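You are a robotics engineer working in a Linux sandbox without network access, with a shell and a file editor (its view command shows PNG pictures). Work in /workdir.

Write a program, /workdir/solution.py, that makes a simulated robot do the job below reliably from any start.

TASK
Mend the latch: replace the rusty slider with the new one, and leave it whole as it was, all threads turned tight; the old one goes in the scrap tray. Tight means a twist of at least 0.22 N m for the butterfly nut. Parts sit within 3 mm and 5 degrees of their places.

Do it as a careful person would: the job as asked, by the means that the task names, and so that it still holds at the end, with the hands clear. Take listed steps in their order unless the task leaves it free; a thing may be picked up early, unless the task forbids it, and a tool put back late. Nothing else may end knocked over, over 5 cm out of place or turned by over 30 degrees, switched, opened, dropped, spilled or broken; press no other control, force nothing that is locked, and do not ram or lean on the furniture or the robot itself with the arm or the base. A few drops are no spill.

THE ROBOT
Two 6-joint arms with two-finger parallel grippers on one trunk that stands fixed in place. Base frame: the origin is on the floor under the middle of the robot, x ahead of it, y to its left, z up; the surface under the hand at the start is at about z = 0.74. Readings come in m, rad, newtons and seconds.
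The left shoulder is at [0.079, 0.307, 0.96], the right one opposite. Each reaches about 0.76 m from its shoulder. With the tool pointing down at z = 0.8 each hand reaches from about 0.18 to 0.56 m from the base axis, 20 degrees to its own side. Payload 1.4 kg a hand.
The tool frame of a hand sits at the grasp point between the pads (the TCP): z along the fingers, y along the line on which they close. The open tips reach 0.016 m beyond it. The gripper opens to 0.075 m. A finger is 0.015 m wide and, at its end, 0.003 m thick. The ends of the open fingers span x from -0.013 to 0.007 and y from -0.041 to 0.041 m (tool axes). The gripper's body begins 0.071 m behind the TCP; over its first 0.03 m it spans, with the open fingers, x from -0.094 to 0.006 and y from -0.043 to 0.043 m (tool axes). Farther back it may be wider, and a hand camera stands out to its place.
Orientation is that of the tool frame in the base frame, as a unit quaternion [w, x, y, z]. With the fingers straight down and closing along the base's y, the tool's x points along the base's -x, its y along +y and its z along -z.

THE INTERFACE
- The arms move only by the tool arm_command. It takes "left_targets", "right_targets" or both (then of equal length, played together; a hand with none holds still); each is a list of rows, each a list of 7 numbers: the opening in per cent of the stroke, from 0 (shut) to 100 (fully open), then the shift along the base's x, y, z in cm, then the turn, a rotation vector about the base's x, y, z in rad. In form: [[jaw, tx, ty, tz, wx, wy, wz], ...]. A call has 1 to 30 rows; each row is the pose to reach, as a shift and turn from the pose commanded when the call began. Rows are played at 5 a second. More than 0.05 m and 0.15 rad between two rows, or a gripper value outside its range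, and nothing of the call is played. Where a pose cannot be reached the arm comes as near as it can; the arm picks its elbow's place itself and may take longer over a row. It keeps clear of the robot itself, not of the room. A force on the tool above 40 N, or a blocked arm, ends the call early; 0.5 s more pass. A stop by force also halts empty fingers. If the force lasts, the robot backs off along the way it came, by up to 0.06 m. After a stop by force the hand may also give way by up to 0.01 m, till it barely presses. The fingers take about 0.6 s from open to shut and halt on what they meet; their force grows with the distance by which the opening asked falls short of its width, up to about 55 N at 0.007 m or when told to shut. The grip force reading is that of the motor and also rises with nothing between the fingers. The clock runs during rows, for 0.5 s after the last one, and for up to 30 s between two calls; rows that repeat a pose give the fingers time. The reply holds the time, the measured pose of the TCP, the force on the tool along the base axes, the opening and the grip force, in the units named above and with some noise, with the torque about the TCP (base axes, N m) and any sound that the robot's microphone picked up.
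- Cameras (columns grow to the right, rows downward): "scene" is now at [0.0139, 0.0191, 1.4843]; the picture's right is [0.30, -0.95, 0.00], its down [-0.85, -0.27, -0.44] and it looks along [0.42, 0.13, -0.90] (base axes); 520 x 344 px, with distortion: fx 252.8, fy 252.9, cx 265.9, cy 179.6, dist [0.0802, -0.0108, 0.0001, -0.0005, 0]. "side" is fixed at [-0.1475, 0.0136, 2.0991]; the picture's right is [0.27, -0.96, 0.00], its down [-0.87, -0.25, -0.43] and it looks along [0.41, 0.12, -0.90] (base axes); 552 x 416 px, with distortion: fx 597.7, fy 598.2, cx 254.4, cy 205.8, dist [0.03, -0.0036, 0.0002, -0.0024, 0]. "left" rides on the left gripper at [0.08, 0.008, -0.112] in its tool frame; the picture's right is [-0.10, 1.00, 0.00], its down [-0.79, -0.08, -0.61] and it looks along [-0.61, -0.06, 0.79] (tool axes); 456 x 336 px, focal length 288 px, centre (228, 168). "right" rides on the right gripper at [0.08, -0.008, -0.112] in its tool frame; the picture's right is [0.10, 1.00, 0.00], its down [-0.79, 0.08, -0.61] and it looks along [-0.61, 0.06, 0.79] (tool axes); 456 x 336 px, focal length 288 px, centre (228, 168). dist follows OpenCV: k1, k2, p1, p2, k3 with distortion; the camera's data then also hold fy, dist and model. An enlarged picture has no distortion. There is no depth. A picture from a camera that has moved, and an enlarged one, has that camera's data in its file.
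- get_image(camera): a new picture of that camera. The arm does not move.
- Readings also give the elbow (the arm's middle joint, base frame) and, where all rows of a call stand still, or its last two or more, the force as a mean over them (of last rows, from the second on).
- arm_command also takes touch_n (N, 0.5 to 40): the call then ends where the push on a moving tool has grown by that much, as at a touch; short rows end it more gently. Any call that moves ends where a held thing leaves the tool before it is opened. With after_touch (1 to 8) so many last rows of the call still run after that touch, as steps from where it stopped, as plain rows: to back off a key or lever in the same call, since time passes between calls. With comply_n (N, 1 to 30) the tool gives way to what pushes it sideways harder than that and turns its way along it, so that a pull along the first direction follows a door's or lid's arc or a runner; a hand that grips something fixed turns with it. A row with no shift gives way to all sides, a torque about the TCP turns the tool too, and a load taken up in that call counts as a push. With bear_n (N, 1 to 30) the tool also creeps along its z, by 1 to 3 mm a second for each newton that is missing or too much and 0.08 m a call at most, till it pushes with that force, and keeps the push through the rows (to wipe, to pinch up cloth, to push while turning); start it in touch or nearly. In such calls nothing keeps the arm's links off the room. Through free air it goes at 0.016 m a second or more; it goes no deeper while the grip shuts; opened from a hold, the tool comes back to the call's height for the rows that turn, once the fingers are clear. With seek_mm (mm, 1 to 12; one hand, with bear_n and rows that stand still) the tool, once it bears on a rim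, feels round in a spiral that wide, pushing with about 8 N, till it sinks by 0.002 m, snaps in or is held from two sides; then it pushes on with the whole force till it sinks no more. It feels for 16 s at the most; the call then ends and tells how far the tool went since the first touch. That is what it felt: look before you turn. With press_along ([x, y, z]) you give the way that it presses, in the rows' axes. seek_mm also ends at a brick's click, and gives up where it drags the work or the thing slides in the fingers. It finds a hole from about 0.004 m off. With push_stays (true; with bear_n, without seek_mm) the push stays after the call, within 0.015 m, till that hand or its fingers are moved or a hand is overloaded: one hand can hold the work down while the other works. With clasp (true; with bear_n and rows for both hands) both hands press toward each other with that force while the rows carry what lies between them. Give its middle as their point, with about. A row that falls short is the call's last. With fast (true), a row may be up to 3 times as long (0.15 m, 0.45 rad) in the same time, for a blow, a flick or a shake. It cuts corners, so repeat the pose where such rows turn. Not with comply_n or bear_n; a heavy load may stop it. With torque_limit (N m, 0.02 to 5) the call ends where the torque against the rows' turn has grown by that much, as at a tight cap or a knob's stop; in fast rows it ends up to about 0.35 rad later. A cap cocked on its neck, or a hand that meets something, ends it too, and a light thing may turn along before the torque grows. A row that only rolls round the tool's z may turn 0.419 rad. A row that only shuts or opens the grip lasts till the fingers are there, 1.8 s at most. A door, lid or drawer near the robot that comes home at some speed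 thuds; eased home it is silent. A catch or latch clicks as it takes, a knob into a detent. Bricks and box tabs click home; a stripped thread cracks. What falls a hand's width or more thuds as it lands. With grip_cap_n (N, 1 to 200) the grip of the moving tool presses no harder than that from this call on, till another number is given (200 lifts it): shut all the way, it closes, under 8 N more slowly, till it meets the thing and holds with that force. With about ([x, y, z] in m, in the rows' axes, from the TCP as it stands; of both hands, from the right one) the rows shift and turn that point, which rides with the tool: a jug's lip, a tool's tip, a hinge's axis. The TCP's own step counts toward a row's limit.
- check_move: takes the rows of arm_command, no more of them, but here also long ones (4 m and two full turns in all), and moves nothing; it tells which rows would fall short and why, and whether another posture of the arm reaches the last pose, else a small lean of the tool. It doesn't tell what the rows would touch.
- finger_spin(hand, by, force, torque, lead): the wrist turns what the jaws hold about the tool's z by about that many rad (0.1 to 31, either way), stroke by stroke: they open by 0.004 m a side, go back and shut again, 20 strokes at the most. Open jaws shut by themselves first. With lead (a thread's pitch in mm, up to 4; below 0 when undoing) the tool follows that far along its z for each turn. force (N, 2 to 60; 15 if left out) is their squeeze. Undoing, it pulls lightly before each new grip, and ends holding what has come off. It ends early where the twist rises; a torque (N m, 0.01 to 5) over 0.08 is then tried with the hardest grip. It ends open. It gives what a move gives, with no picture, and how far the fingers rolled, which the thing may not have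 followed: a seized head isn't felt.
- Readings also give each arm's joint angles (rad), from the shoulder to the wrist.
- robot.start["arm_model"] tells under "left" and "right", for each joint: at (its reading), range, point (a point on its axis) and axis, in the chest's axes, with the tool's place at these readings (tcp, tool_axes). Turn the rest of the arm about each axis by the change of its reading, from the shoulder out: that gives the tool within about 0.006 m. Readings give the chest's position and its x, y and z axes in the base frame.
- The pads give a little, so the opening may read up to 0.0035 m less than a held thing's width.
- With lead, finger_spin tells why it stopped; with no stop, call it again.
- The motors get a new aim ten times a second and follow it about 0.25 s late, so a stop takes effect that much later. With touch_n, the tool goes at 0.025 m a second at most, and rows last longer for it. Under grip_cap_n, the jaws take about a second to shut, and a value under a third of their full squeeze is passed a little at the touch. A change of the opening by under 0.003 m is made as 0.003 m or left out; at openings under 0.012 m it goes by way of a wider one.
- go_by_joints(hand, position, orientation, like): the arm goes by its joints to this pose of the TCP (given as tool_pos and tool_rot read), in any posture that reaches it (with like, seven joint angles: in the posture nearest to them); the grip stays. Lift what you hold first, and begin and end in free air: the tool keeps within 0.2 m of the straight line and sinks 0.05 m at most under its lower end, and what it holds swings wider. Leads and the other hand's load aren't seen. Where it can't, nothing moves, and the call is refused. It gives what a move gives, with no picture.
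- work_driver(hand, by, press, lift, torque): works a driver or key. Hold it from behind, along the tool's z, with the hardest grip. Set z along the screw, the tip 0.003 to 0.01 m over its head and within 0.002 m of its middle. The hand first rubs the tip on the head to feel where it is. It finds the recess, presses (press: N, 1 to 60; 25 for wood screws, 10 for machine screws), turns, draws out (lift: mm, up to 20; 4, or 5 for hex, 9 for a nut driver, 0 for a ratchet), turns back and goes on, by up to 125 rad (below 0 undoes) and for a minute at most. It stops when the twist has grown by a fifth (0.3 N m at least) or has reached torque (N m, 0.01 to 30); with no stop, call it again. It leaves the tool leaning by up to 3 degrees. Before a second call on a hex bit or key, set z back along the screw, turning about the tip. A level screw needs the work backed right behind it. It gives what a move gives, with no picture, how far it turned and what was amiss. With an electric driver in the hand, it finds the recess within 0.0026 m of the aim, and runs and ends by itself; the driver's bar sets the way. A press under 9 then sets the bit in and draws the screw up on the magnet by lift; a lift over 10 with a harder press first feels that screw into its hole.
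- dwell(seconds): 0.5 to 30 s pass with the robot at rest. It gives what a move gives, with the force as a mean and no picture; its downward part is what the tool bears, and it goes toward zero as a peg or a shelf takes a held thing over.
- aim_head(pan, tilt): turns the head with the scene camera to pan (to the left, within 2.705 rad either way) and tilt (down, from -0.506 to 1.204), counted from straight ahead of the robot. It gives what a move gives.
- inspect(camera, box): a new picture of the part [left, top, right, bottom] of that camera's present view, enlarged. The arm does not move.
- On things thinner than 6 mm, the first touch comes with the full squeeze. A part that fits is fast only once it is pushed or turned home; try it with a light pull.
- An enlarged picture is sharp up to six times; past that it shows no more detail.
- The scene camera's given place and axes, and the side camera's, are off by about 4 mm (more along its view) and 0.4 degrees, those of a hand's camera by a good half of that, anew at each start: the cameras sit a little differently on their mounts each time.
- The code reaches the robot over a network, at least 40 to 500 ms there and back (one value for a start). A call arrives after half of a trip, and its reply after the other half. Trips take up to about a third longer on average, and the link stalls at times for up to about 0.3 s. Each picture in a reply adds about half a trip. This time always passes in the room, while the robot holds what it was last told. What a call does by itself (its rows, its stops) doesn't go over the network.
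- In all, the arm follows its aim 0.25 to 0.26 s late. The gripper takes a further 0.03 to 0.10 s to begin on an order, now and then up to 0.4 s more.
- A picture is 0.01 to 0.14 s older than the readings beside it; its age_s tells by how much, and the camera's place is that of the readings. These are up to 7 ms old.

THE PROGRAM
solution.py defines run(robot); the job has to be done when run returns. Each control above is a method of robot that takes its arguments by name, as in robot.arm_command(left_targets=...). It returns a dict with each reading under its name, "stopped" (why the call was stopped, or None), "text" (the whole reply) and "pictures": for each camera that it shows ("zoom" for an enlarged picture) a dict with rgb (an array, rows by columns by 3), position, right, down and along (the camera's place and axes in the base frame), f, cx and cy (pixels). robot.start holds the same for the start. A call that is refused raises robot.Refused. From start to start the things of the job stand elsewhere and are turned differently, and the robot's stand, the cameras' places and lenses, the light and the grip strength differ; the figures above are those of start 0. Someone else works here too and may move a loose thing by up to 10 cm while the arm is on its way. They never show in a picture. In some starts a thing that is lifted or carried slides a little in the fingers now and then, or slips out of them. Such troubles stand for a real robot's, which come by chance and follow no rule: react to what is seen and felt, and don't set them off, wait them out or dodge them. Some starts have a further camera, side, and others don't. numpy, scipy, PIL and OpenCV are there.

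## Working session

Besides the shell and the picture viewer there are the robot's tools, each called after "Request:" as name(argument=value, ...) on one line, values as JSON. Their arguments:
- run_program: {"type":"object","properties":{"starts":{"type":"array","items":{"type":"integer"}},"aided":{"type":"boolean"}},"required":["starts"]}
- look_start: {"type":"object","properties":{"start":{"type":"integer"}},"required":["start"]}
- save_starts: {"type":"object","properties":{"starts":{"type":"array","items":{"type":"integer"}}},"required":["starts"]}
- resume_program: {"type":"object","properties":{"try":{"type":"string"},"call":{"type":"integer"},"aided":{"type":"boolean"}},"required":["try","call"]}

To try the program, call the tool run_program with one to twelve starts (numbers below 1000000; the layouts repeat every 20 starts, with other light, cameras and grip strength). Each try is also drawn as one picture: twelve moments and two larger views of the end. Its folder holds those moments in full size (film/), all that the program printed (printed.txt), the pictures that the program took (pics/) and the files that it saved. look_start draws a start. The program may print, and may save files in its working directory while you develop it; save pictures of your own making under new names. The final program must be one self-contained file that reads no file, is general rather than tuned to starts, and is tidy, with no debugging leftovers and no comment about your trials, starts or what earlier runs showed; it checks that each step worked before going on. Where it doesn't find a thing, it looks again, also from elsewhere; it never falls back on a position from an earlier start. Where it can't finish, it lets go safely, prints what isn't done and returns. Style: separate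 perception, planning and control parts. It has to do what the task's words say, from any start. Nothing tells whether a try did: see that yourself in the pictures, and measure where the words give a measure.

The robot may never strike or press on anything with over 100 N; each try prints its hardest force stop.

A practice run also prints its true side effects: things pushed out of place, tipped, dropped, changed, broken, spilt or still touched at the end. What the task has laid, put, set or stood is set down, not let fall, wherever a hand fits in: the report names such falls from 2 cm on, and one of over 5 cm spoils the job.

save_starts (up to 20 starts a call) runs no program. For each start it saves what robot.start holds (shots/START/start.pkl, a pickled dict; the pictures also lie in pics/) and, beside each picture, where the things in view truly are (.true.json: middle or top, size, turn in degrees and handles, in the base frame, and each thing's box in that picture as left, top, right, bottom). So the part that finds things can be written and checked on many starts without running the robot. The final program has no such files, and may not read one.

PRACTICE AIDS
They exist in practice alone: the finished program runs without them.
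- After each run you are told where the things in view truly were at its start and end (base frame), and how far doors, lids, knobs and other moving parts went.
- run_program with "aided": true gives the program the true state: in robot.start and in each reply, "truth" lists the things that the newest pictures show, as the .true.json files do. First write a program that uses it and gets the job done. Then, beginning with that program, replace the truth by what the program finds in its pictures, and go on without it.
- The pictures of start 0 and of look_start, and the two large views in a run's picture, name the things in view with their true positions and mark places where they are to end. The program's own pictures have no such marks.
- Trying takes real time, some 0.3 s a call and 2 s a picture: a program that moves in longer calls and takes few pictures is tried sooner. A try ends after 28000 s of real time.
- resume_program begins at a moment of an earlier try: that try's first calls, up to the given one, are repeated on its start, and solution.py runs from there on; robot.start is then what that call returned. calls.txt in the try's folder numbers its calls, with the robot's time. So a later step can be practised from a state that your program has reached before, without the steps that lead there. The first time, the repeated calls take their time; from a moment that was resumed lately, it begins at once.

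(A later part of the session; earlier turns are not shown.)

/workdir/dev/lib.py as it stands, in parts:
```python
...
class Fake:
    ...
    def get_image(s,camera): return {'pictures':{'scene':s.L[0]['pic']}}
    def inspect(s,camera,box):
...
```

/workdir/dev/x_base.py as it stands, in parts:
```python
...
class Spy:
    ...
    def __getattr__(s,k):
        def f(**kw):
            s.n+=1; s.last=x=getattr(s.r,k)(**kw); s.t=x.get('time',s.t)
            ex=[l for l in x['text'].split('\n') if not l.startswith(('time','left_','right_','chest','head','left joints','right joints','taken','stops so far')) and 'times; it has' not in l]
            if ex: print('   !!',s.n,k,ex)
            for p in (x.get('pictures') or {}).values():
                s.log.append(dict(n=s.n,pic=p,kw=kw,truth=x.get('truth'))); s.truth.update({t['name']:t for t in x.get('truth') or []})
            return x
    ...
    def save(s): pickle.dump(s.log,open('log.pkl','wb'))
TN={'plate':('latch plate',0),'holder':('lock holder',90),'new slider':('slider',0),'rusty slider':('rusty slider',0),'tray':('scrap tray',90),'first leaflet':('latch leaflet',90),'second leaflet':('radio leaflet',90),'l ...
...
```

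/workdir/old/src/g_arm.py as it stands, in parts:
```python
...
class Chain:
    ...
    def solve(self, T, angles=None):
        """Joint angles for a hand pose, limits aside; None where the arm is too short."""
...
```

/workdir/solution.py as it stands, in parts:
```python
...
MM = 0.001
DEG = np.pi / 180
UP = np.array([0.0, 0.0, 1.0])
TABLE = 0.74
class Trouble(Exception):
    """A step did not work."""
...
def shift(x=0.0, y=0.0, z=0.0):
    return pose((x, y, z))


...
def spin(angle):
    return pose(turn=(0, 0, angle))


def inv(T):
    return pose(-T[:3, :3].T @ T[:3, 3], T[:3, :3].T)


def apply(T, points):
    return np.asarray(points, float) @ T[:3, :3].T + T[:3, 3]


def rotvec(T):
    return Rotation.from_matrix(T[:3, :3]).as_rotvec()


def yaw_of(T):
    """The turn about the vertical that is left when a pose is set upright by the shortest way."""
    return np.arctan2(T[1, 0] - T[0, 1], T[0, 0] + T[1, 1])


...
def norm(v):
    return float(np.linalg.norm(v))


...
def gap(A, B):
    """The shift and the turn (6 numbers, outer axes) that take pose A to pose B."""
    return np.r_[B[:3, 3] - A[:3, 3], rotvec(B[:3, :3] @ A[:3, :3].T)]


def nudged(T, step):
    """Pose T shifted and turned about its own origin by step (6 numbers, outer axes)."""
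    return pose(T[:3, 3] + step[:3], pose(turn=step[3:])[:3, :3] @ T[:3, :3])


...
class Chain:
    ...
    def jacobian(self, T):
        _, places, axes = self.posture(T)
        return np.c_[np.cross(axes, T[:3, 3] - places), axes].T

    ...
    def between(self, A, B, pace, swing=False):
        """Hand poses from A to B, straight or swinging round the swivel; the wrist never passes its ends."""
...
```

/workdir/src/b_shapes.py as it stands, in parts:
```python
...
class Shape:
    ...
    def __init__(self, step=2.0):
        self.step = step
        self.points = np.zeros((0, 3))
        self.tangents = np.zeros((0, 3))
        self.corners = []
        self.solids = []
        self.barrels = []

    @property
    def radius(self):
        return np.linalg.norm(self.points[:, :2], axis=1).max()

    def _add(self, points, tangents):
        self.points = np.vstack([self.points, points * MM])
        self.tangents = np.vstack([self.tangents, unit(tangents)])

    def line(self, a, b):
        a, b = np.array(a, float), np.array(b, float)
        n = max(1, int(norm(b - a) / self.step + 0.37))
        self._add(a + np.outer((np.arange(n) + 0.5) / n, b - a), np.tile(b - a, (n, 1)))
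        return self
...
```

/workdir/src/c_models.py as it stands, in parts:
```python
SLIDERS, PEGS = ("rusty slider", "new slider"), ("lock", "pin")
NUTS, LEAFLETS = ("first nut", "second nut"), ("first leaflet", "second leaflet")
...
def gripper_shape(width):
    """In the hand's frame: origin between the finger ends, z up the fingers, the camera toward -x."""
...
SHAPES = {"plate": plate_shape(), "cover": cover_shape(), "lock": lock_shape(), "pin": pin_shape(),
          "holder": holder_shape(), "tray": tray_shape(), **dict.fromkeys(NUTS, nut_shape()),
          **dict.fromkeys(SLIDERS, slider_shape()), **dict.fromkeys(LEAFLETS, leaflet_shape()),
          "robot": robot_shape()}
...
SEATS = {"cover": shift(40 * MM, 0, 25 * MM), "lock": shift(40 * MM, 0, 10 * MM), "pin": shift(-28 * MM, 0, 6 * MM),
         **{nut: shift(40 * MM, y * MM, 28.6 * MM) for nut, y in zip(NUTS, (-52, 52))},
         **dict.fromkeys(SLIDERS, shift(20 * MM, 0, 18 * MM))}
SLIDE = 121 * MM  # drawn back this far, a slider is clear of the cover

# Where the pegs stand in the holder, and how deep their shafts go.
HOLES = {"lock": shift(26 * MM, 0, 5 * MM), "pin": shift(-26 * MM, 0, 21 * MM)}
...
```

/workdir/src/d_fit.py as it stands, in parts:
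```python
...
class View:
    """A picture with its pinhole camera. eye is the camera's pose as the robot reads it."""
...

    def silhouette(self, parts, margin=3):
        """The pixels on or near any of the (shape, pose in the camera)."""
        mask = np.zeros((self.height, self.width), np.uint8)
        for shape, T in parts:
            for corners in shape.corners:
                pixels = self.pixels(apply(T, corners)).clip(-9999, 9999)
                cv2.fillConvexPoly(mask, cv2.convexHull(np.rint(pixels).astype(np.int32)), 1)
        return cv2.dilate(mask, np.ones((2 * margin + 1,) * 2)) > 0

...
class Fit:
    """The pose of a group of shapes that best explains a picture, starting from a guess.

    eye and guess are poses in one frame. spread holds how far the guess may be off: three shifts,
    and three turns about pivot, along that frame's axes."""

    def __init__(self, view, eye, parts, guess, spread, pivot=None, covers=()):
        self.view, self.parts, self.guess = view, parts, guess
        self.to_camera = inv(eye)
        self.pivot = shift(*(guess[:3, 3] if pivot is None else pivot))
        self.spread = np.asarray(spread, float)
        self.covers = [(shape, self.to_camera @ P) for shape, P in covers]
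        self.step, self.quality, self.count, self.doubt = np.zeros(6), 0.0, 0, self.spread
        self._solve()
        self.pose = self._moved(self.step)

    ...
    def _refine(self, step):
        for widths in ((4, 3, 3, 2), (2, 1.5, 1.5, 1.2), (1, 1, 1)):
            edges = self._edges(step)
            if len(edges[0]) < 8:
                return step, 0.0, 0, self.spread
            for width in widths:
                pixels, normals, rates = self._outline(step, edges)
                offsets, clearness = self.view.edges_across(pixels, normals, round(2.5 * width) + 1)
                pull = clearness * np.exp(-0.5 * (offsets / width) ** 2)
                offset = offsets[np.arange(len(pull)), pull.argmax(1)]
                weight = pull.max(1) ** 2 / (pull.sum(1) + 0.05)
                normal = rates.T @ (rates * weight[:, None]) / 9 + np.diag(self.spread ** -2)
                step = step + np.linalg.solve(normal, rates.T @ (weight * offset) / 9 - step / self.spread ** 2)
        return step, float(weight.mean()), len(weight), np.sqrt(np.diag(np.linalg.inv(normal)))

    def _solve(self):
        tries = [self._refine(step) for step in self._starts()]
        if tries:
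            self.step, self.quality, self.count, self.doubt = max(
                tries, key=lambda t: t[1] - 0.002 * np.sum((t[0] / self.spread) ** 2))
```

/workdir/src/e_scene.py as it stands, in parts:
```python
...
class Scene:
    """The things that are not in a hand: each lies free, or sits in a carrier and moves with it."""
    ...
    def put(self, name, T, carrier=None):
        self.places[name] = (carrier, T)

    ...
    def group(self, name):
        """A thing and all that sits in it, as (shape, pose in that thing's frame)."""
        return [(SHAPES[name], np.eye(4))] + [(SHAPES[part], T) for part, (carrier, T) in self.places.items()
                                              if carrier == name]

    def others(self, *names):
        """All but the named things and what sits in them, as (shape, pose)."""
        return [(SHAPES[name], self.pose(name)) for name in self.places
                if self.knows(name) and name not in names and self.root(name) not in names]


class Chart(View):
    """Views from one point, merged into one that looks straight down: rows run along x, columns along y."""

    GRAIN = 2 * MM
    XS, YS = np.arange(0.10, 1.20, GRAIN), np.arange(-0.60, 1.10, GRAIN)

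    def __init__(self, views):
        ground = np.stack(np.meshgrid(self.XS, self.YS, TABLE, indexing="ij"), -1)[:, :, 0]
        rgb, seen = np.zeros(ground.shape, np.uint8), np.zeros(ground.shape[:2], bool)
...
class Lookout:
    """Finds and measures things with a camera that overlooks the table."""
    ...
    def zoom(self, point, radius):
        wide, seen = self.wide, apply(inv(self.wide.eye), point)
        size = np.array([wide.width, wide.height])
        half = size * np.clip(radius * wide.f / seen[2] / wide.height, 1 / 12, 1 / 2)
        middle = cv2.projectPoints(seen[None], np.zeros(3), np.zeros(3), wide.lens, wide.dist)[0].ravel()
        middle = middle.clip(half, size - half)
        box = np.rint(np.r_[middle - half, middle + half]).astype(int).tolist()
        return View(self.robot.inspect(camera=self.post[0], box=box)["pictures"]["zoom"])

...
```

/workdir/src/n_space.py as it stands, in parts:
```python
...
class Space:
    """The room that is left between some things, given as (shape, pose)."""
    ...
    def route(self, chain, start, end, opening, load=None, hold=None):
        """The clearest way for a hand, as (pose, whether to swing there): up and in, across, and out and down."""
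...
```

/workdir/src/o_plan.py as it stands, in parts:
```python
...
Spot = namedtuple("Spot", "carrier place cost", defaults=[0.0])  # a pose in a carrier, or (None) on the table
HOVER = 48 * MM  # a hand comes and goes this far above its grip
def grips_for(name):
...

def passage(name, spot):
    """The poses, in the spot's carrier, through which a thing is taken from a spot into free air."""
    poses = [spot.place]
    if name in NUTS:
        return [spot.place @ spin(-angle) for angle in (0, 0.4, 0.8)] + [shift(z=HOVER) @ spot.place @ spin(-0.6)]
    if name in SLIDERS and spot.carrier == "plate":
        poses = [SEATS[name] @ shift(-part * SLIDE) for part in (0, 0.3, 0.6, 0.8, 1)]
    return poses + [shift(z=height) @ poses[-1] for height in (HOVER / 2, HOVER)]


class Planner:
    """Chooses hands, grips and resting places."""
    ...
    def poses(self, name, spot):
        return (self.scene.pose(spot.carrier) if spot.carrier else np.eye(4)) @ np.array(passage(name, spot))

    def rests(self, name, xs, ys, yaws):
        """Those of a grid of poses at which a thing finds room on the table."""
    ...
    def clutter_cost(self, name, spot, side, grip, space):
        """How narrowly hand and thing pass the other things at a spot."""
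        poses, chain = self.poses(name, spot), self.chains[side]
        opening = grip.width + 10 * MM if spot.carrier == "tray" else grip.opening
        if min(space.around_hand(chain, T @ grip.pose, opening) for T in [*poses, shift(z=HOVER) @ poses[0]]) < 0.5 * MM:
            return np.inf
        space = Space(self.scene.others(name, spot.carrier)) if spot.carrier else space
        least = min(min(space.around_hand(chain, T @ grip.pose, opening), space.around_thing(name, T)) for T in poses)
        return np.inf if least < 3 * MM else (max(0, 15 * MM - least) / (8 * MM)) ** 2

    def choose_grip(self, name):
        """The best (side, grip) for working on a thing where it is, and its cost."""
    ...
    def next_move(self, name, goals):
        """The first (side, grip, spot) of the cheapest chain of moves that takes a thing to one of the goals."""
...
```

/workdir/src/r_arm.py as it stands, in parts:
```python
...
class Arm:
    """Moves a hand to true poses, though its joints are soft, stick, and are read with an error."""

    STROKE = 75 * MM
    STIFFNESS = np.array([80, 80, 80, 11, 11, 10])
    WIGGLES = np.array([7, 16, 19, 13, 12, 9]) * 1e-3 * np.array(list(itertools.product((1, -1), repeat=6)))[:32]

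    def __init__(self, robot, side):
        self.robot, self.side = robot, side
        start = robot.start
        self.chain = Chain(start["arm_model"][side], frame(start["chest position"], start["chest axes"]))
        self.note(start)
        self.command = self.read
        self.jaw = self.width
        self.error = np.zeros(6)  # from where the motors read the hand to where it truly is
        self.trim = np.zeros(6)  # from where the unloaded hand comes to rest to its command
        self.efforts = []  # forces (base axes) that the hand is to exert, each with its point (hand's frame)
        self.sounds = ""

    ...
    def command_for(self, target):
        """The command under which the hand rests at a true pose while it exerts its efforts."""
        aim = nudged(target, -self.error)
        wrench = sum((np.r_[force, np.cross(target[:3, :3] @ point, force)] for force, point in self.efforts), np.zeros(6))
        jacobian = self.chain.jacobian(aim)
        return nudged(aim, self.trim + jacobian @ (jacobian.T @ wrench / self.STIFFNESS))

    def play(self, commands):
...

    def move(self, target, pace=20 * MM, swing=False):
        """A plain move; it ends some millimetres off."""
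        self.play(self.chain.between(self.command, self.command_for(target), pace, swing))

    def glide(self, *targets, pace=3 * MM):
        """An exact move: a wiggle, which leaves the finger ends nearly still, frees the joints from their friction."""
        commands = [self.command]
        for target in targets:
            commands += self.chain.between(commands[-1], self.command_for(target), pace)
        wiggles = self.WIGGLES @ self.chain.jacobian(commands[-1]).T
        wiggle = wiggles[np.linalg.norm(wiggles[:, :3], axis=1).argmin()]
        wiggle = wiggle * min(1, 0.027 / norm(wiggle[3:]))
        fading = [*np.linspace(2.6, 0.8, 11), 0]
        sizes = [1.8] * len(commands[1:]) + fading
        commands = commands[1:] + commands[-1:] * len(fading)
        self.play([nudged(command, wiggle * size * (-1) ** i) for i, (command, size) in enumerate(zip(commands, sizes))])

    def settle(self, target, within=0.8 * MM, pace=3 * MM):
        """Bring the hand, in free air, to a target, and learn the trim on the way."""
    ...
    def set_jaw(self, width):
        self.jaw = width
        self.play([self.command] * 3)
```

```bash
cd /workdir/dev && python3 - <<'E'
p='/workdir/src/d_fit.py';s=open(p).read()
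s=s.replace("self.step, self.quality, self.count, self.doubt = np.zeros(6), 0.0, 0, self.spread","self.step, self.quality, self.weakest, self.count = np.zeros(6), 0.0, 0.0, 0")
s=s.replace("return step, 0.0, 0, self.spread","return step, 0.0, 0.0, 0")
s=s.replace('''        return step, float(weight.mean()), len(weight), np.sqrt(np.diag(np.linalg.inv(normal)))
''','''        met = np.linalg.solve(normals.T @ normals + 0.1 * np.eye(2), normals.T @ (normals * weight[:, None]))
        return step, float(weight.mean()), float(np.linalg.eigvals(met).real.min()), len(weight)
''').replace("self.step, self.quality, self.count, self.doubt = max(","self.step, self.quality, self.weakest, self.count = max(")
s=s.replace('''and three turns about pivot, along that frame's axes."""''','''and three turns about pivot, along that frame's axes. quality is the share of the count edge points
    that meet an edge of the picture, and weakest that share for the direction of edges that fares worst."""''')
open(p,'w').write(s)
p='/workdir/src/r_arm.py';s=open(p).read()
s=s.replace('''        self.error = np.zeros(6)  # from where the motors read the hand to where it truly is
''','''        self.faults = np.zeros(12)  # in units of FAULTS: what takes the hand from its reading to where it is seen
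''').replace('''    WIGGLES =''','''    FAULTS = np.r_[np.array([0.6, 0.8, 1.2, 2.5, 1.5, 1.5]) * DEG, 5 * MM, 5 * MM, 3 * MM, [0.5 * DEG] * 3]
    WIGGLES =''')
a=s.index('    @property\n    def pose');b=s.index('        wrench =')
s=s[:a]+'''    def fault_effects(self, read):
        """How errors of the six joints, and of the scene as a whole, shift and turn the hand."""
        return np.c_[self.chain.jacobian(read), np.eye(6)] * self.FAULTS

    @property
    def pose(self):
        """Where the hand truly is, as far as is known."""
        return nudged(self.read, self.fault_effects(self.read) @ self.faults)

    def correct(self, true_pose):
        for _ in range(2):
            self.faults = self.faults + np.linalg.pinv(self.fault_effects(self.read)) @ gap(self.pose, true_pose)

    def command_for(self, target):
        """The command under which the hand rests at a true pose while it exerts its efforts."""
        aim = target
        for _ in range(3):
            aim = nudged(target, -self.fault_effects(aim) @ self.faults)
'''+s[b:]
a=s.index('    def move(');b=s.index('    def glide')
s=s[:a]+'''    def move(self, target, pace=20 * MM):
        """A plain move; it ends some millimetres off."""
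        self.follow([(target, False)], pace)

    def follow(self, legs, pace):
        commands = [self.command]
        for target, swing in legs:
            commands += self.chain.between(commands[-1], self.command_for(target), pace, swing)
            commands += commands[-1:]
        self.play(commands[1:])

'''+s[b:]
open(p,'w').write(s)
p='/workdir/src/c_models.py';s=open(p).read()
a=s.index('# Where the pegs stand')
s=s[:a]+'''SLIDER_WEIGHT, SLIDER_MIDDLE = 2.9, np.array([-7, 0, 3]) * MM

# Where the pegs stand in the holder, and how far above its place a peg's foot passes the rim of a hole.
HOLES = {"lock": shift(26 * MM, 0, 5 * MM), "pin": shift(-26 * MM, 0, 21 * MM)}
RIMS = {("lock", "holder"): [35 * MM], ("lock", "plate"): [35 * MM, 14 * MM],
        ("pin", "holder"): [19 * MM], ("pin", "plate"): [18 * MM, 12 * MM]}
'''
open(p,'w').write(s)
E
cat > ../src/f_handcam.py <<'E'


class HandCamera:
    """Tells where a hand truly is beside a thing, and how a thing sits in its fingers."""

    def __init__(self, robot, side, read):
        self.robot, self.side = robot, side
        self.first = View(robot.start["pictures"][side])
        self.given = self.mount = inv(read) @ self.first.eye  # its pose on the hand, as told and as measured

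    def view(self, points=None):
        """A new picture; with points (hand's frame), enlarged around them."""
        if points is None:
            return View(self.robot.get_image(camera=self.side)["pictures"][self.side])
        pixels = self.first.pixels(apply(inv(self.mount), points))
        box = self.first.box((pixels.min(0) + pixels.max(0)) / 2, np.ptp(pixels, axis=0) / 2 + 18)
        return View(self.robot.inspect(camera=self.side, box=box)["pictures"]["zoom"])

    def reading(self, view):
        """The hand's pose as the motors read it when the picture was taken."""
        return view.eye @ inv(self.given)

    def calibrate(self, width):
        """Measure on the fingers how the camera sits."""
        fingers = gripper_shape(width)
        fingers.solids = []
        view = self.view(fingers.points[fingers.points[:, 2] < 26 * MM])
        fit = Fit(view, self.given, [(fingers, np.eye(4))], np.eye(4), [3 * MM] * 3 + [0.12 * DEG] * 3)
        if fit.quality > 0.5:
            self.mount = inv(fit.pose) @ self.given
        return fit.quality > 0.5

    def locate(self, view, hand, parts, place, doubt, covers):
        """The hand's true pose, from the parts of a thing at a place; None if they are not there."""
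        spread = np.array([4 * MM] * 3 + [1 * DEG, 1 * DEG, 1.3 * DEG]) * doubt
        fit = Fit(view, hand @ self.mount, parts, place, spread, hand[:3, 3], covers)
        sound = fit.count > 60 and fit.quality > 0.3 and fit.weakest > 0.22 and np.abs(fit.step / spread).max() < 4
        return place @ inv(fit.pose) @ hand if sound else None

    def in_fingers(self, name, hold, width):
        """The pose of a held thing in the hand's frame, near the one expected; None if it is not there."""
        view = self.view(apply(hold, SHAPES[name].points) if name in PEGS else None)
        for doubt in (1, 4):
            spread = [2 * MM * doubt, 0.7 * MM, 2 * MM * doubt, 1 * DEG, 2.5 * DEG * doubt, 1 * DEG]
            fit = Fit(view, self.mount, [(SHAPES[name], np.eye(4))], hold, spread, UP * 6 * MM, [(gripper_shape(width), np.eye(4))])
            if fit.quality > 0.33:
                return fit.pose
        return None
E
python3 - <<'E'
p='/workdir/src/e_scene.py';s=open(p).read()
a=s.index('        size = np.array([wide.width');b=s.index('        return View(self.robot.inspect(camera=self.post[0]')
s=s[:a]+'''        middle = cv2.projectPoints(seen[None], np.zeros(3), np.zeros(3), wide.lens, wide.dist)[0].ravel()
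        box = wide.box(middle, radius * wide.f / seen[2])
'''+s[b:]
s=s.replace('''class Chart(View):''','''    def measure(self, name, view, eye, spread, covers=()):
        """Where a picture shows a part in its carrier's frame (spread is meant there); None if it is not to be seen."""
        carrier, place = self.places[name]
        back = inv(self.pose(carrier))
        covers = [(shape, back @ T) for shape, T in [*covers, *self.others(name)]]
        fit = Fit(view, back @ eye, self.group(name), place, spread, covers=covers)
        return fit.pose if fit.quality > 0.3 and fit.weakest > 0.2 else None


class Chart(View):''').replace("not in names]\n\n\n    def measure","not in names]\n\n    def measure")
open(p,'w').write(s)
p='/workdir/src/d_fit.py';s=open(p).read()
s=s.replace('''    def silhouette''','''    def box(self, middle, half):
        """A part of the picture, of the picture's shape, that reaches at least half pixels from middle each way."""
        size = np.array([self.width, self.height])
        half = size * np.clip(np.max(half / size), 1 / 12, 1 / 2)
        middle = np.clip(middle, half, size - half)
        return np.rint(np.r_[middle - half, middle + half]).astype(int).tolist()

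    def silhouette''')
open(p,'w').write(s)
E
cat > ../src/s_hand.py <<'E'


# ======================================================================================
# Control 2: what a hand can do
# ======================================================================================

class Hand:
    """An arm with its camera and what it holds."""

    FAR, NEAR = 1.6, 0.6  # how doubtful the hand's pose is after a long and after a short move
    PECKS = np.array([(0, 0), (0, 0), (0.8, 0), (-0.4, 0.7), (-0.4, -0.7), (0.7, 1.2), (-1.4, 0), (0.7, -1.2)]) * MM
    TIGHT = 0.5  # N m as read, which leaves room for the joints' friction over the 0.22 N m that are asked

    def __init__(self, robot, side, scene):
        self.arm, self.scene = Arm(robot, side), scene
        self.camera = HandCamera(robot, side, self.arm.read)
        self.calibrated = self.camera.calibrate(self.arm.width)
        self.load = self.hold = self.grip = None  # the held thing, its pose in the hand's frame, and the grip on it
        self.parked = False

    # ---- looking

    def own_shapes(self):
        hand = self.arm.pose
        return [(gripper_shape(self.arm.width), hand)] + ([(SHAPES[self.load], hand @ self.hold)] if self.load else [])

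    def look(self, name, doubt):
        """Correct the hand's pose by a look at a free-lying thing; returns the picture."""
        arm, scene, view = self.arm, self.scene, self.camera.view()
        arm.read = self.camera.reading(view)
        for wide in (doubt, 2 * doubt) if arm.faults.any() else (2.5, 4):
            seen = self.camera.locate(view, arm.pose, scene.group(name), scene.pose(name), wide, self.own_shapes() + scene.others(name))
            if seen is not None:
                arm.correct(seen)
                return view
        raise Trouble(f"the {name} is not where it was")

    def look_at_part(self, name, spread):
        """Where a part sits in its carrier."""
        view = self.look(self.scene.carrier(name), self.NEAR)
        place = self.scene.measure(name, view, self.arm.pose @ self.camera.mount, spread, self.own_shapes())
        if place is None:
            raise Trouble(f"the {name} is not to be seen in its place")
        return place

    def feel_load(self):
        if self.load and self.arm.width < self.grip.width - 4 * MM:
            name, self.load, self.arm.efforts = self.load, None, []
            raise Trouble(f"the {name} has slipped from the fingers")

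    def see_load(self):
        self.feel_load()
        hold = self.camera.in_fingers(self.load, self.hold, self.arm.width)
        if hold is None:
            raise Trouble(f"the {self.load} is not to be seen in the fingers")
        self.hold = hold

    # ---- moving

    def travel(self, target):
        arm = self.arm
        legs = Space(self.scene.others()).route(arm.chain, arm.pose, target, max(arm.jaw, arm.width if self.load else 0), self.load, self.hold)
        self.parked = False
        arm.follow(legs, 20 * MM if self.load else 30 * MM)
        self.feel_load()

    def park(self):
        if not self.parked:
            self.travel(self.arm.chain.parked)
            self.parked = True

    def rise(self, height=HOVER):
        self.arm.move(shift(z=height) @ self.arm.pose, 8 * MM)
        self.feel_load()

    def carrying(self, T):
        """The hand's pose that puts the load at a pose."""
        return T @ inv(self.hold)

    def load_from(self, T):
        """The load's position in the frame T."""
        return (inv(T) @ self.arm.pose @ self.hold)[:3, 3]

    def bear(self, *pushes):
        """From the next move on, bear the load's weight and press down with each (force, point of the load)."""
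        weight = [(-SLIDER_WEIGHT, SLIDER_MIDDLE)] if self.load in SLIDERS else []
        self.arm.efforts = [(-force * UP, apply(self.hold, point)) for force, point in [*weight, *pushes]]

    # ---- taking and leaving

    def grasp(self, name, grip):
        """Shut the fingers on a thing."""
        arm, scene = self.arm, self.scene
        root = scene.root(name)
        arm.jaw, self.grip = grip.opening, grip
        self.travel(shift(z=HOVER) @ scene.pose(name) @ grip.pose)
        self.calibrated = self.calibrated or self.camera.calibrate(arm.width)
        self.look(root, self.FAR)
        above = SHAPES[name].top - grip.pose[2, 3] + 4 * MM
        arm.settle(shift(z=min(above, 28 * MM)) @ scene.pose(name) @ grip.pose, 2.5 * MM, 8 * MM)
        if name in SLIDERS and root != name:
            scene.put(name, self.look_at_part(name, [5 * MM, 0.5 * MM, 0.3 * MM] + [0.2 * DEG] * 3), root)
        else:
            self.look(root, self.NEAR)
        target = scene.pose(name) @ grip.pose
        arm.glide(target, pace=4 * MM)
        if norm(gap(arm.pose, target)[:3]) > 5 * MM:
            raise Trouble(f"the fingers do not get round the {name}")
        if norm(gap(arm.pose, target)[:3]) > 1.2 * MM:
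            arm.settle(target, 1.2 * MM)
        arm.set_jaw(0)
        if abs(arm.width - grip.width) > 3.5 * MM:
            raise Trouble(f"the fingers have missed the {name}")

    def take(self, name, grip):
        self.grasp(name, grip)
        self.load, self.hold = name, inv(self.arm.pose) @ self.scene.pose(name)
        self.scene.take(name)

    def let_go(self, opening=None):
        """Ease off, open the fingers and lift them clear."""
        arm = self.arm
        self.load, arm.efforts = None, []
        arm.move(arm.pose, 5 * MM)
        arm.set_jaw(opening or self.grip.opening)
        self.rise()

    def leave(self, spot):
        self.feel_load()
        self.scene.put(self.load, spot.place, spot.carrier)
        self.let_go(opening_at(spot, self.grip))

    def lift(self):
        """Lift the load from what it lies on."""
        self.bear()
        self.rise()

    def set_down(self, spot, T):
        """Lower the load onto a spot, at pose T, till it rests there."""
        arm = self.arm
        self.travel(self.carrying(shift(z=HOVER) @ T))
        self.see_load()
        if spot.carrier:
            self.look(spot.carrier, self.FAR)
        arm.settle(self.carrying(shift(z=28 * MM) @ T), 3 * MM, 8 * MM)
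        for depth in np.array([6, 13, 20]) * MM:
            arm.glide(self.carrying(shift(z=-depth) @ T), pace=4 * MM)
            self.feel_load()
            height = self.load_from(T)[2]
            if height > 3 * MM - depth:
                break
        if not 3 * MM - depth < height < 12 * MM:
            raise Trouble(f"the {self.load} does not come to rest where it should")
        self.leave(spot)

    # ---- lock and pin

    def draw_peg(self, carrier):
        """Pull the held peg straight out, and see that its carrier stays down."""
        arm, start = self.arm, self.arm.pose
        for pull in np.array([12, 22, 34, 48]) * MM:
            arm.glide(shift(z=pull) @ start, pace=1.5 * MM)
            self.feel_load()
            if gap(start, arm.pose)[2] > pull - 6 * MM:
                break
        else:
            raise Trouble(f"the {self.load} does not come out")
        arm.glide(shift(z=max(pull, RIMS[self.load, carrier][0] + 10 * MM)) @ start, pace=2 * MM)
        self.see_load()
        self.look(carrier, self.NEAR)

    def insert_peg(self, spot, T):
        """Lead the held peg down its hole; where it lands on a rim, lift it, look again and try beside."""
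        arm = self.arm

        def above(height, aside=(0, 0)):
            return self.carrying(shift(*aside, height) @ T)
        self.travel(above(HOVER))
        self.look(spot.carrier, self.FAR)
        for inner, rim in enumerate(RIMS[self.load, spot.carrier]):
            for attempt, aside in enumerate(self.PECKS):
                if attempt or not inner:
                    arm.settle(above(rim + 4 * MM, aside), 2 * MM, 6 * MM)
                    self.see_load()
                    self.look(spot.carrier, self.NEAR)
                    arm.settle(above(rim + 2.5 * MM, aside), 0.6 * MM)
                for depth in np.array([5, 11, 17] if inner else [6]) * MM:
                    if self.load_from(T)[2] > rim - 3 * MM:
                        arm.glide(above(rim - depth, aside), pace=1.5 * MM)
                if self.load_from(T)[2] <= rim - 3 * MM:
                    break
            else:
                raise Trouble(f"the {self.load} does not find its hole")
        for depth in np.array([2, 8, 14]) * MM:
            arm.glide(above(-depth), pace=2 * MM)
            if self.load_from(T)[2] < 3 * MM:
                return
        raise Trouble(f"the {self.load} sticks in its hole")

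    def push_home(self, T):
        """Press the held peg till it snaps in, and try it with a light pull."""
        arm = self.arm
        home = arm.pose
        for force in (8, 13, 18, 23, 27):
            self.bear((force, np.zeros(3)))
            arm.glide(home, pace=4 * MM)
            if "snap" in arm.sounds or force > 25:
                self.bear()
                arm.glide(home, pace=6 * MM)
                rest = self.load_from(T)[2]
                self.bear((-2, np.zeros(3)))
                arm.glide(home)
                if self.load_from(T)[2] - rest < 2.5 * MM:
                    return
        raise Trouble(f"the {self.load} does not snap in")

    # ---- sliders

    def slide(self, seat, end):
        """Slide the held slider between its rails till it lies end from its seat."""
        arm, here = self.arm, self.load_from(seat)[0]
        for stop in np.linspace(here, end, int(abs(end - here) / (32 * MM)) + 2)[1:]:
            self.bear((4.5, (max(0, -stop - 50 * MM) * 0.8, 0, 0)))
            arm.glide(self.carrying(seat @ shift(stop)), pace=4 * MM)
            self.feel_load()
            if abs(self.load_from(seat)[0] - stop) > 14 * MM:
                arm.move(arm.pose, 5 * MM)
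                return False
        return True

    def slide_to(self, seat, end, within):
        """Slide to the very point, against the friction that leaves the soft arm behind."""
        aim = end
        for _ in range(6):
            if not self.slide(seat, aim):
                break
            miss = end - self.load_from(seat)[0]
            if abs(miss) < within:
                return
            aim += 0.8 * miss
        raise Trouble(f"the {self.load} does not slide")

    def draw_slider(self, seat):
        self.slide_to(seat, -SLIDE, 4 * MM)
        self.lift()

    def enter_slider(self, seat):
        """Lay the held slider between the rails and push its tip under the cover, so far that it lies by itself."""
        arm, entry, tip = self.arm, seat @ shift(-SLIDE), np.array([100 * MM, 0, 0])
        self.travel(self.carrying(shift(z=HOVER) @ entry))
        self.see_load()
        self.look("plate", self.FAR)
        for sway in np.array([3, 6, 9]) * MM:
            self.bear()
            arm.settle(self.carrying(shift(z=12 * MM) @ entry), 2 * MM, 6 * MM)
            self.see_load()
            self.look("plate", self.NEAR)
            arm.settle(self.carrying(shift(z=8 * MM) @ entry), 1 * MM)
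            self.bear((1.0, tip))
            arm.glide(self.carrying(entry), *(self.carrying(entry @ shift(0, side * sway, -2 * MM)) for side in (1, -1, 0.5, -0.3, 0)), pace=1.5 * MM)
            if self.slide(seat, -SLIDE + 30 * MM) and self.slide(seat, -SLIDE + 55 * MM):
                self.leave(Spot("plate", SEATS[self.load] @ shift(self.load_from(seat)[0])))
                return
            self.slide(seat, -SLIDE - 4 * MM)
        raise Trouble(f"the {self.load} does not go under the cover")

    # ---- nuts

    def turn_nut(self, nut, grip):
        """One clockwise stroke on a nut; tells whether it ended tight."""
        arm = self.arm
        self.grasp(nut, grip)
        start, axis = arm.pose, shift(*self.scene.pose(nut)[:3, 3])
        for angle in np.arange(0.08, 0.9, 0.06):
            arm.move(axis @ spin(-angle) @ inv(axis) @ start, 3 * MM)
            twist = arm.torque[2]
            if twist > self.TIGHT:
                break
        self.scene.put(nut, self.scene.places[nut][1] @ spin(gap(start, arm.pose)[5]), "plate")
        self.let_go()
        return twist > self.TIGHT
E
cat > ../src/t_job.py <<'E'


# ======================================================================================
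# Control 3: the job
# ======================================================================================

class Job:
    """With lock and pin out, a slider runs free under the cover, so the cover stays on."""

    TRIES = 4

    def __init__(self, robot):
        self.scene = Scene()
        self.lookout = Lookout(robot, self.scene)
        self.hands = {side: Hand(robot, side, self.scene) for side in ("left", "right")}
        self.planner = Planner(self.scene, {side: hand.arm.chain for side, hand in self.hands.items()})

    def steps(self):
        return [("making room for the slider", self.make_room),
                ("taking the lock out", lambda: self.bring("lock", "holder")),
                ("taking the pin out", lambda: self.bring("pin", "holder")),
                ("putting the rusty slider into the scrap tray", lambda: self.bring("rusty slider", "tray")),
                ("putting the new slider in", lambda: self.bring("new slider", "plate")),
                ("sliding the new slider to its place", self.seat_slider),
                ("putting the pin back", lambda: self.bring("pin", "plate")),
                ("tightening the first nut", lambda: self.tighten(NUTS[0])),
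                ("tightening the second nut", lambda: self.tighten(NUTS[1])),
                ("putting the lock back", lambda: self.bring("lock", "plate"))]

    def run(self):
        steps, failures, sure = self.steps(), 0, False
        while steps and failures < self.TRIES:
            try:
                if not sure:
                    self.free_hands()
                    self.survey()
                steps[0][1]()
                steps, failures, sure = steps[1:], 0, True
            except Trouble as trouble:
                print(f"Trouble in {steps[0][0]}: {trouble}.")
                failures, sure = failures + 1, False
        self.free_hands()
        print(f"Not done: {', '.join(text for text, _ in steps)}." if steps else "The latch is mended.")

    def hand(self, side):
        """The hand that is to work next; the other one gets out of its way."""
        for other in self.hands.keys() - {side}:
            self.hands[other].park()
        return self.hands[side]

    def free_hands(self):
        for hand in self.hands.values():
            if hand.grip and not hand.parked:
                hand.let_go()
            hand.park()

    def survey(self):
        loose = [name for name in ("plate", "tray", *LEAFLETS, "holder", *SLIDERS) if not self.scene.carrier(name)]
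        missing = set(self.lookout.survey(loose)) - set(LEAFLETS)
        if missing:
            raise Trouble(f"the {' and the '.join(sorted(missing))} cannot be found")

    def move(self, name, side, grip, spot):
        """Take a thing from where it is to a spot."""
        hand, source, start = self.hand(side), self.scene.carrier(name), self.scene.pose(name)
        hand.take(name, grip)
        if name in PEGS:
            hand.draw_peg(source)
        elif source == "plate":
            hand.draw_slider(self.scene.pose("plate") @ SEATS[name])
        else:
            hand.lift()
        end = self.planner.poses(name, spot)[0]
        if name in PEGS:
            hand.insert_peg(spot, end)
            if spot.carrier == "plate":
                hand.push_home(end)
            hand.leave(spot)
        elif spot.carrier == "plate":
            hand.enter_slider(end)
        else:
            hand.set_down(spot, end)

    def bring(self, name, carrier):
        for _ in range(6):
            if self.scene.carrier(name) == carrier:
                return
            self.move(name, *self.planner.next_move(name, self.planner.goals(name, carrier)))
        raise Trouble(f"the {name} gets no nearer to the {carrier}")

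    def make_room(self):
        goals = self.planner.holder_goals()
        if goals:
            self.move("holder", *self.planner.next_move("holder", goals))

    def work_on(self, name):
        side, grip, cost = self.planner.choose_grip(name)
        if cost == np.inf:
            raise Trouble(f"no hand gets at the {name}")
        return self.hand(side), grip

    def seat_slider(self):
        name = "new slider"
        for _ in range(3):
            hand, grip = self.work_on(name)
            seat = self.scene.pose("plate") @ SEATS[name]
            hand.take(name, grip)
            if hand.load_from(seat)[0] < -10 * MM:
                hand.slide_to(seat, -8 * MM, 7 * MM)
            hand.look("plate", hand.NEAR)
            hand.slide_to(seat, 0, 0.5 * MM)
            hand.leave(Spot("plate", SEATS[name]))
            self.scene.put(name, hand.look_at_part(name, [3 * MM, 0.5 * MM, 0.3 * MM] + [0.2 * DEG] * 3), "plate")
            if abs(gap(SEATS[name], self.scene.places[name][1])[0]) < 1.0 * MM:
                return
        raise Trouble("the new slider does not come to its place")

    def tighten(self, nut):
        for _ in range(12):
            hand, grip = self.work_on(nut)
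            if hand.turn_nut(nut, grip):
                return
        raise Trouble(f"the {nut} does not get tight")


def run(robot):
    Job(robot).run()
E
python3 - <<'E'
p='/workdir/src/b_shapes.py';s=open(p).read()
s=s.replace('''    def _add(self''','''    @property
    def top(self):
        return np.vstack(self.corners)[:, 2].max()

    def _add(self''')
open(p,'w').write(s)
p='/workdir/src/o_plan.py';s=open(p).read()
s=s.replace('''        poses, chain = self.poses(name, spot), self.chains[side]
        opening = grip.width + 10 * MM if spot.carrier == "tray" else grip.opening
''','''        poses, chain, opening = self.poses(name, spot), self.chains[side], opening_at(spot, grip)
''').replace('''def passage(''','''def opening_at(spot, grip):
    return grip.width + 10 * MM if spot.carrier == "tray" else grip.opening


def passage(''')
s+='''
    def holder_goals(self):
        """If the holder, with the pegs in it, would be in the way of the sliders: spots near by where it is not."""
        name, here = "rusty slider", self.scene.pose("holder")
        finger = Space.FINGER + (0, grips_for(name)[0].opening / 2, 0)
        fingers = apply(grips_for(name)[0].pose, np.vstack([finger * (x, y, 1) for x in (-1, 1) for y in (-1, 1)]))
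        swept = np.vstack([apply(T, np.vstack([fingers, SHAPES[name].points])) for T in self.poses(name, Spot("plate", SEATS[name]))])

        def clearance(T):
            return Space([(SHAPES["holder"], T)] + [(SHAPES[peg], T @ HOLES[peg]) for peg in PEGS]).clearance(swept)
        if clearance(here) > 8 * MM:
            return []
        steps = np.arange(-100, 101, 5) * MM
        spots = [spot._replace(cost=spot.cost + norm(gap(here, spot.place)[:3]) / (3 * MM))
                 for spot in self.rests("holder", here[0, 3] + steps, here[1, 3] + steps, [yaw_of(here)])]
        clear = (spot for spot in sorted(spots, key=lambda spot: spot.cost) if clearance(spot.place) > 12 * MM)
        return list(itertools.islice(clear, 20))
'''
open(p,'w').write(s)
E
cat > x_log.py <<'E'


import sys,traceback
OUT=open('trace.txt','w'); JOB=[]; FIX=[]
def say(*a):
    r=JOB[0]; print(r.n,'%.0fs'%r.t,*a,file=OUT,flush=True)
def v3(v,k=1000,d=1): return '['+' '.join(f'{x*k:.{d}f}' for x in v)+']'
def g6(g): return v3(g[:3])+v3(g[3:],1/DEG)
def hook(cls,name,after=None,before=None):
    f=getattr(cls,name)
    def g(s,*a,**k):
        b=before(s,*a,**k) if before else None
        r=f(s,*a,**k)
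        if after: after(s,r,b,*a,**k)
        return r
    setattr(cls,name,g)
def gname(g): return f"w{g.width*1000:.0f}/{yaw_of(g.pose)/DEG:.0f}/{rotvec(spin(-yaw_of(g.pose))@g.pose)[1]/DEG:.0f}"
def sname(shape): return next((n for n,s in SHAPES.items() if s is shape),None)
def _fit(s,r,b,view,eye,parts,guess,spread,pivot=None,covers=()):
    who=sys._getframe(2).f_code.co_name
    if who!='examine': say('  fit',who,sname(parts[0][0]),'q%.2f w%.2f n%d'%(s.quality,s.weakest,s.count),g6(s.step))
    JOB[0].log[-1].setdefault('fits',[]).append(dict(who=who,eye=eye,parts=[(sname(a),T) for a,T in parts],guess=guess,spread=spread,pivot=pivot,covers=[(sname(a),T) for a,T in covers],pose=s.pose,width={k:JOB[0].w.get(k) for k in('left','right')}))
hook(Fit,'__init__',_fit)
hook(Lookout,'examine',lambda s,r,b,n,g:say(' examine',n,'%.2f'%r[0],v3(r[1][:3,3],1000,0),v3(rotvec(r[1]),1/DEG,0)))
def _note(s,r,b,*a): JOB[0].w[s.side]=s.width
hook(Arm,'note',_note)
def _gl(s,r,b,*T,**k): say('   ',sys._getframe(2).f_code.co_name,'z%.0f'%((T[-1][2,3]-TABLE)*1000),'off',g6(gap(T[-1],s.pose)),'F',v3(s.force,1,0),'w%.1f'%(s.width*1000),s.sounds)
hook(Arm,'glide',_gl)
def _mv(s,r,b,T,*a):
    who=sys._getframe(2).f_code.co_name
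    if who=='turn_nut': say('    nut yaw %.1f'%(yaw_of(s.pose)/DEG),'off',g6(gap(T,s.pose)),'F',v3(s.force,1,0),'M %.2f'%s.torque[2],'w%.1f'%(s.width*1000),s.sounds)
hook(Arm,'move',_mv)
hook(Arm,'correct',lambda s,r,b,T:FIX.append(dict(n=JOB[0].n,side=s.side,read=s.read,true=T,loaded=bool(s.efforts),name=sys._getframe(2).f_locals.get('name'))))
def tr(*ns): return [(n,t['centre'],t['yaw'],t['tilt']) for n in ns for t in [JOB[0].truth.get(TN.get(n,[0])[0])] if t]
hook(Job,'move',lambda s,r,b,n,*a:say('MOVED',tr(n)),lambda s,n,side,g,sp:say('MOVE',n,side,gname(g),sp.carrier,v3(sp.place[:3,3],1000,0),'%.0f'%(yaw_of(sp.place)/DEG)))
hook(Hand,'travel',lambda s,r,b,T:say('  travel',s.arm.side,v3(T[:3,3],1000,0),'off',g6(gap(T,s.arm.pose)),'trim',g6(s.arm.trim)))
for _n in('seat_slider','tighten','survey','free_hands'): hook(Job,_n,None,lambda s,*a,_n=_n:say(_n.upper(),*a))
def _tr(s,*a): Exception.__init__(s,*a); say('TROUBLE',*a)
Trouble.__init__=_tr
_run=run
def run(robot):
    robot=Spy(robot); robot.w={}; JOB.append(robot); robot.say=say; t=time.time()
    try: _run(robot)
    finally: robot.save(); pickle.dump(FIX,open('fix.pkl','wb')); print('real %.0fs'%(time.time()-t))
E
sed -i "s/if ex: print('   !!',s.n,k,ex)/if ex: s.__dict__.get('say',print)('   !!',k,ex)/" x_base.py
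python3 build.py x_base x_log; python3 -m pyflakes ../solution.py 2>&1 | head
```

```text
python3.13: No module named pyflakes
```

Request:
run_program(starts=[31], aided=true)

```text
start 31: the program crashed; ended at 472 s after 178 calls; force stops 0; side effects: none; picture: runs/020_start31/film.png
truly, at the start (base frame, m): latch plate middle [0.359, 0.343, 0.759], turned -92.0 degrees; slider middle [0.366, 0.068, 0.757], turned -174.0 degrees; latch cover middle [0.358, 0.303, 0.775], turned -92.0 degrees; stop pin middle [0.36, 0.371, 0.765], turned -92.0 degrees; butterfly nut middle [0.306, 0.305, 0.78], turned -92.0 degrees; butterfly nut middle [0.41, 0.301, 0.78], turned -92.0 degrees; cylinder lock middle [0.358, 0.303, 0.776], turned -92.0 degrees; rusty slider middle [0.359, 0.323, 0.775], turned -92.0 degrees; scrap top [0.377, -0.056, 0.744], turned -88.0 degrees; scrap tray middle [0.377, -0.056, 0.752], turned -88.0 degrees; radio leaflet middle [0.659, 0.06, 0.873], turned 90.0 degrees
truly, at the end (base frame, m): latch plate middle [0.359, 0.343, 0.759], turned -92.0 degrees; slider middle [0.358, 0.323, 0.775], turned -92.0 degrees; latch cover middle [0.358, 0.303, 0.775], turned -92.0 degrees; stop pin middle [0.36, 0.371, 0.769], turned -90.0 degrees; butterfly nut middle [0.306, 0.305, 0.78], turned -92.0 degrees; butterfly nut middle [0.41, 0.301, 0.78], turned -92.0 degrees; cylinder lock middle [0.464, 0.629, 0.772], turned 31.0 degrees; rusty slider middle [0.371, -0.063, 0.761], turned -169.0 degrees; scrap top [0.377, -0.056, 0.744], turned -88.0 degrees; lock holder middle [0.438, 0.628, 0.76], turned -91.0 degrees
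Trouble in putting the pin back: the pin sticks in its hole.
real 612s
Traceback (most recent call last):
  File "solution.py", line 1666, in run
    try: _run(robot)
         ~~~~^^^^^^^
  File "solution.py", line 1603, in run
    Job(robot).run()
    ~~~~~~~~~~~~~~^^
  File "solution.py", line 1513, in run
    steps[0][1]()
    ~~~~~~~~~~~^^
  File "solution.py", line 1501, in <lambda>
    ("putting the pin back", lambda: self.bring("pin", "plate")),
                                     ~~~~~~~~~~^^^^^^^^^^^^^^^^
  File "solution.py", line 1564, in bring
    self.move(name, *self.planner.next_move(name, self.planner.goals(name, carrier)))
                     ~~~~~~~~~~~~~~~~~~~~~~^^^^^^^^^^^^^^^^^^^^^^^^^^^^^^^^^^^^^^^^^
  File "solution.py", line 1025, in next_move
    groups = [[Spot(*self.scene.places[name])], goals]
                     ~~~~~~~~~~~~~~~~~^^^^^^
KeyError: 'pin'
```

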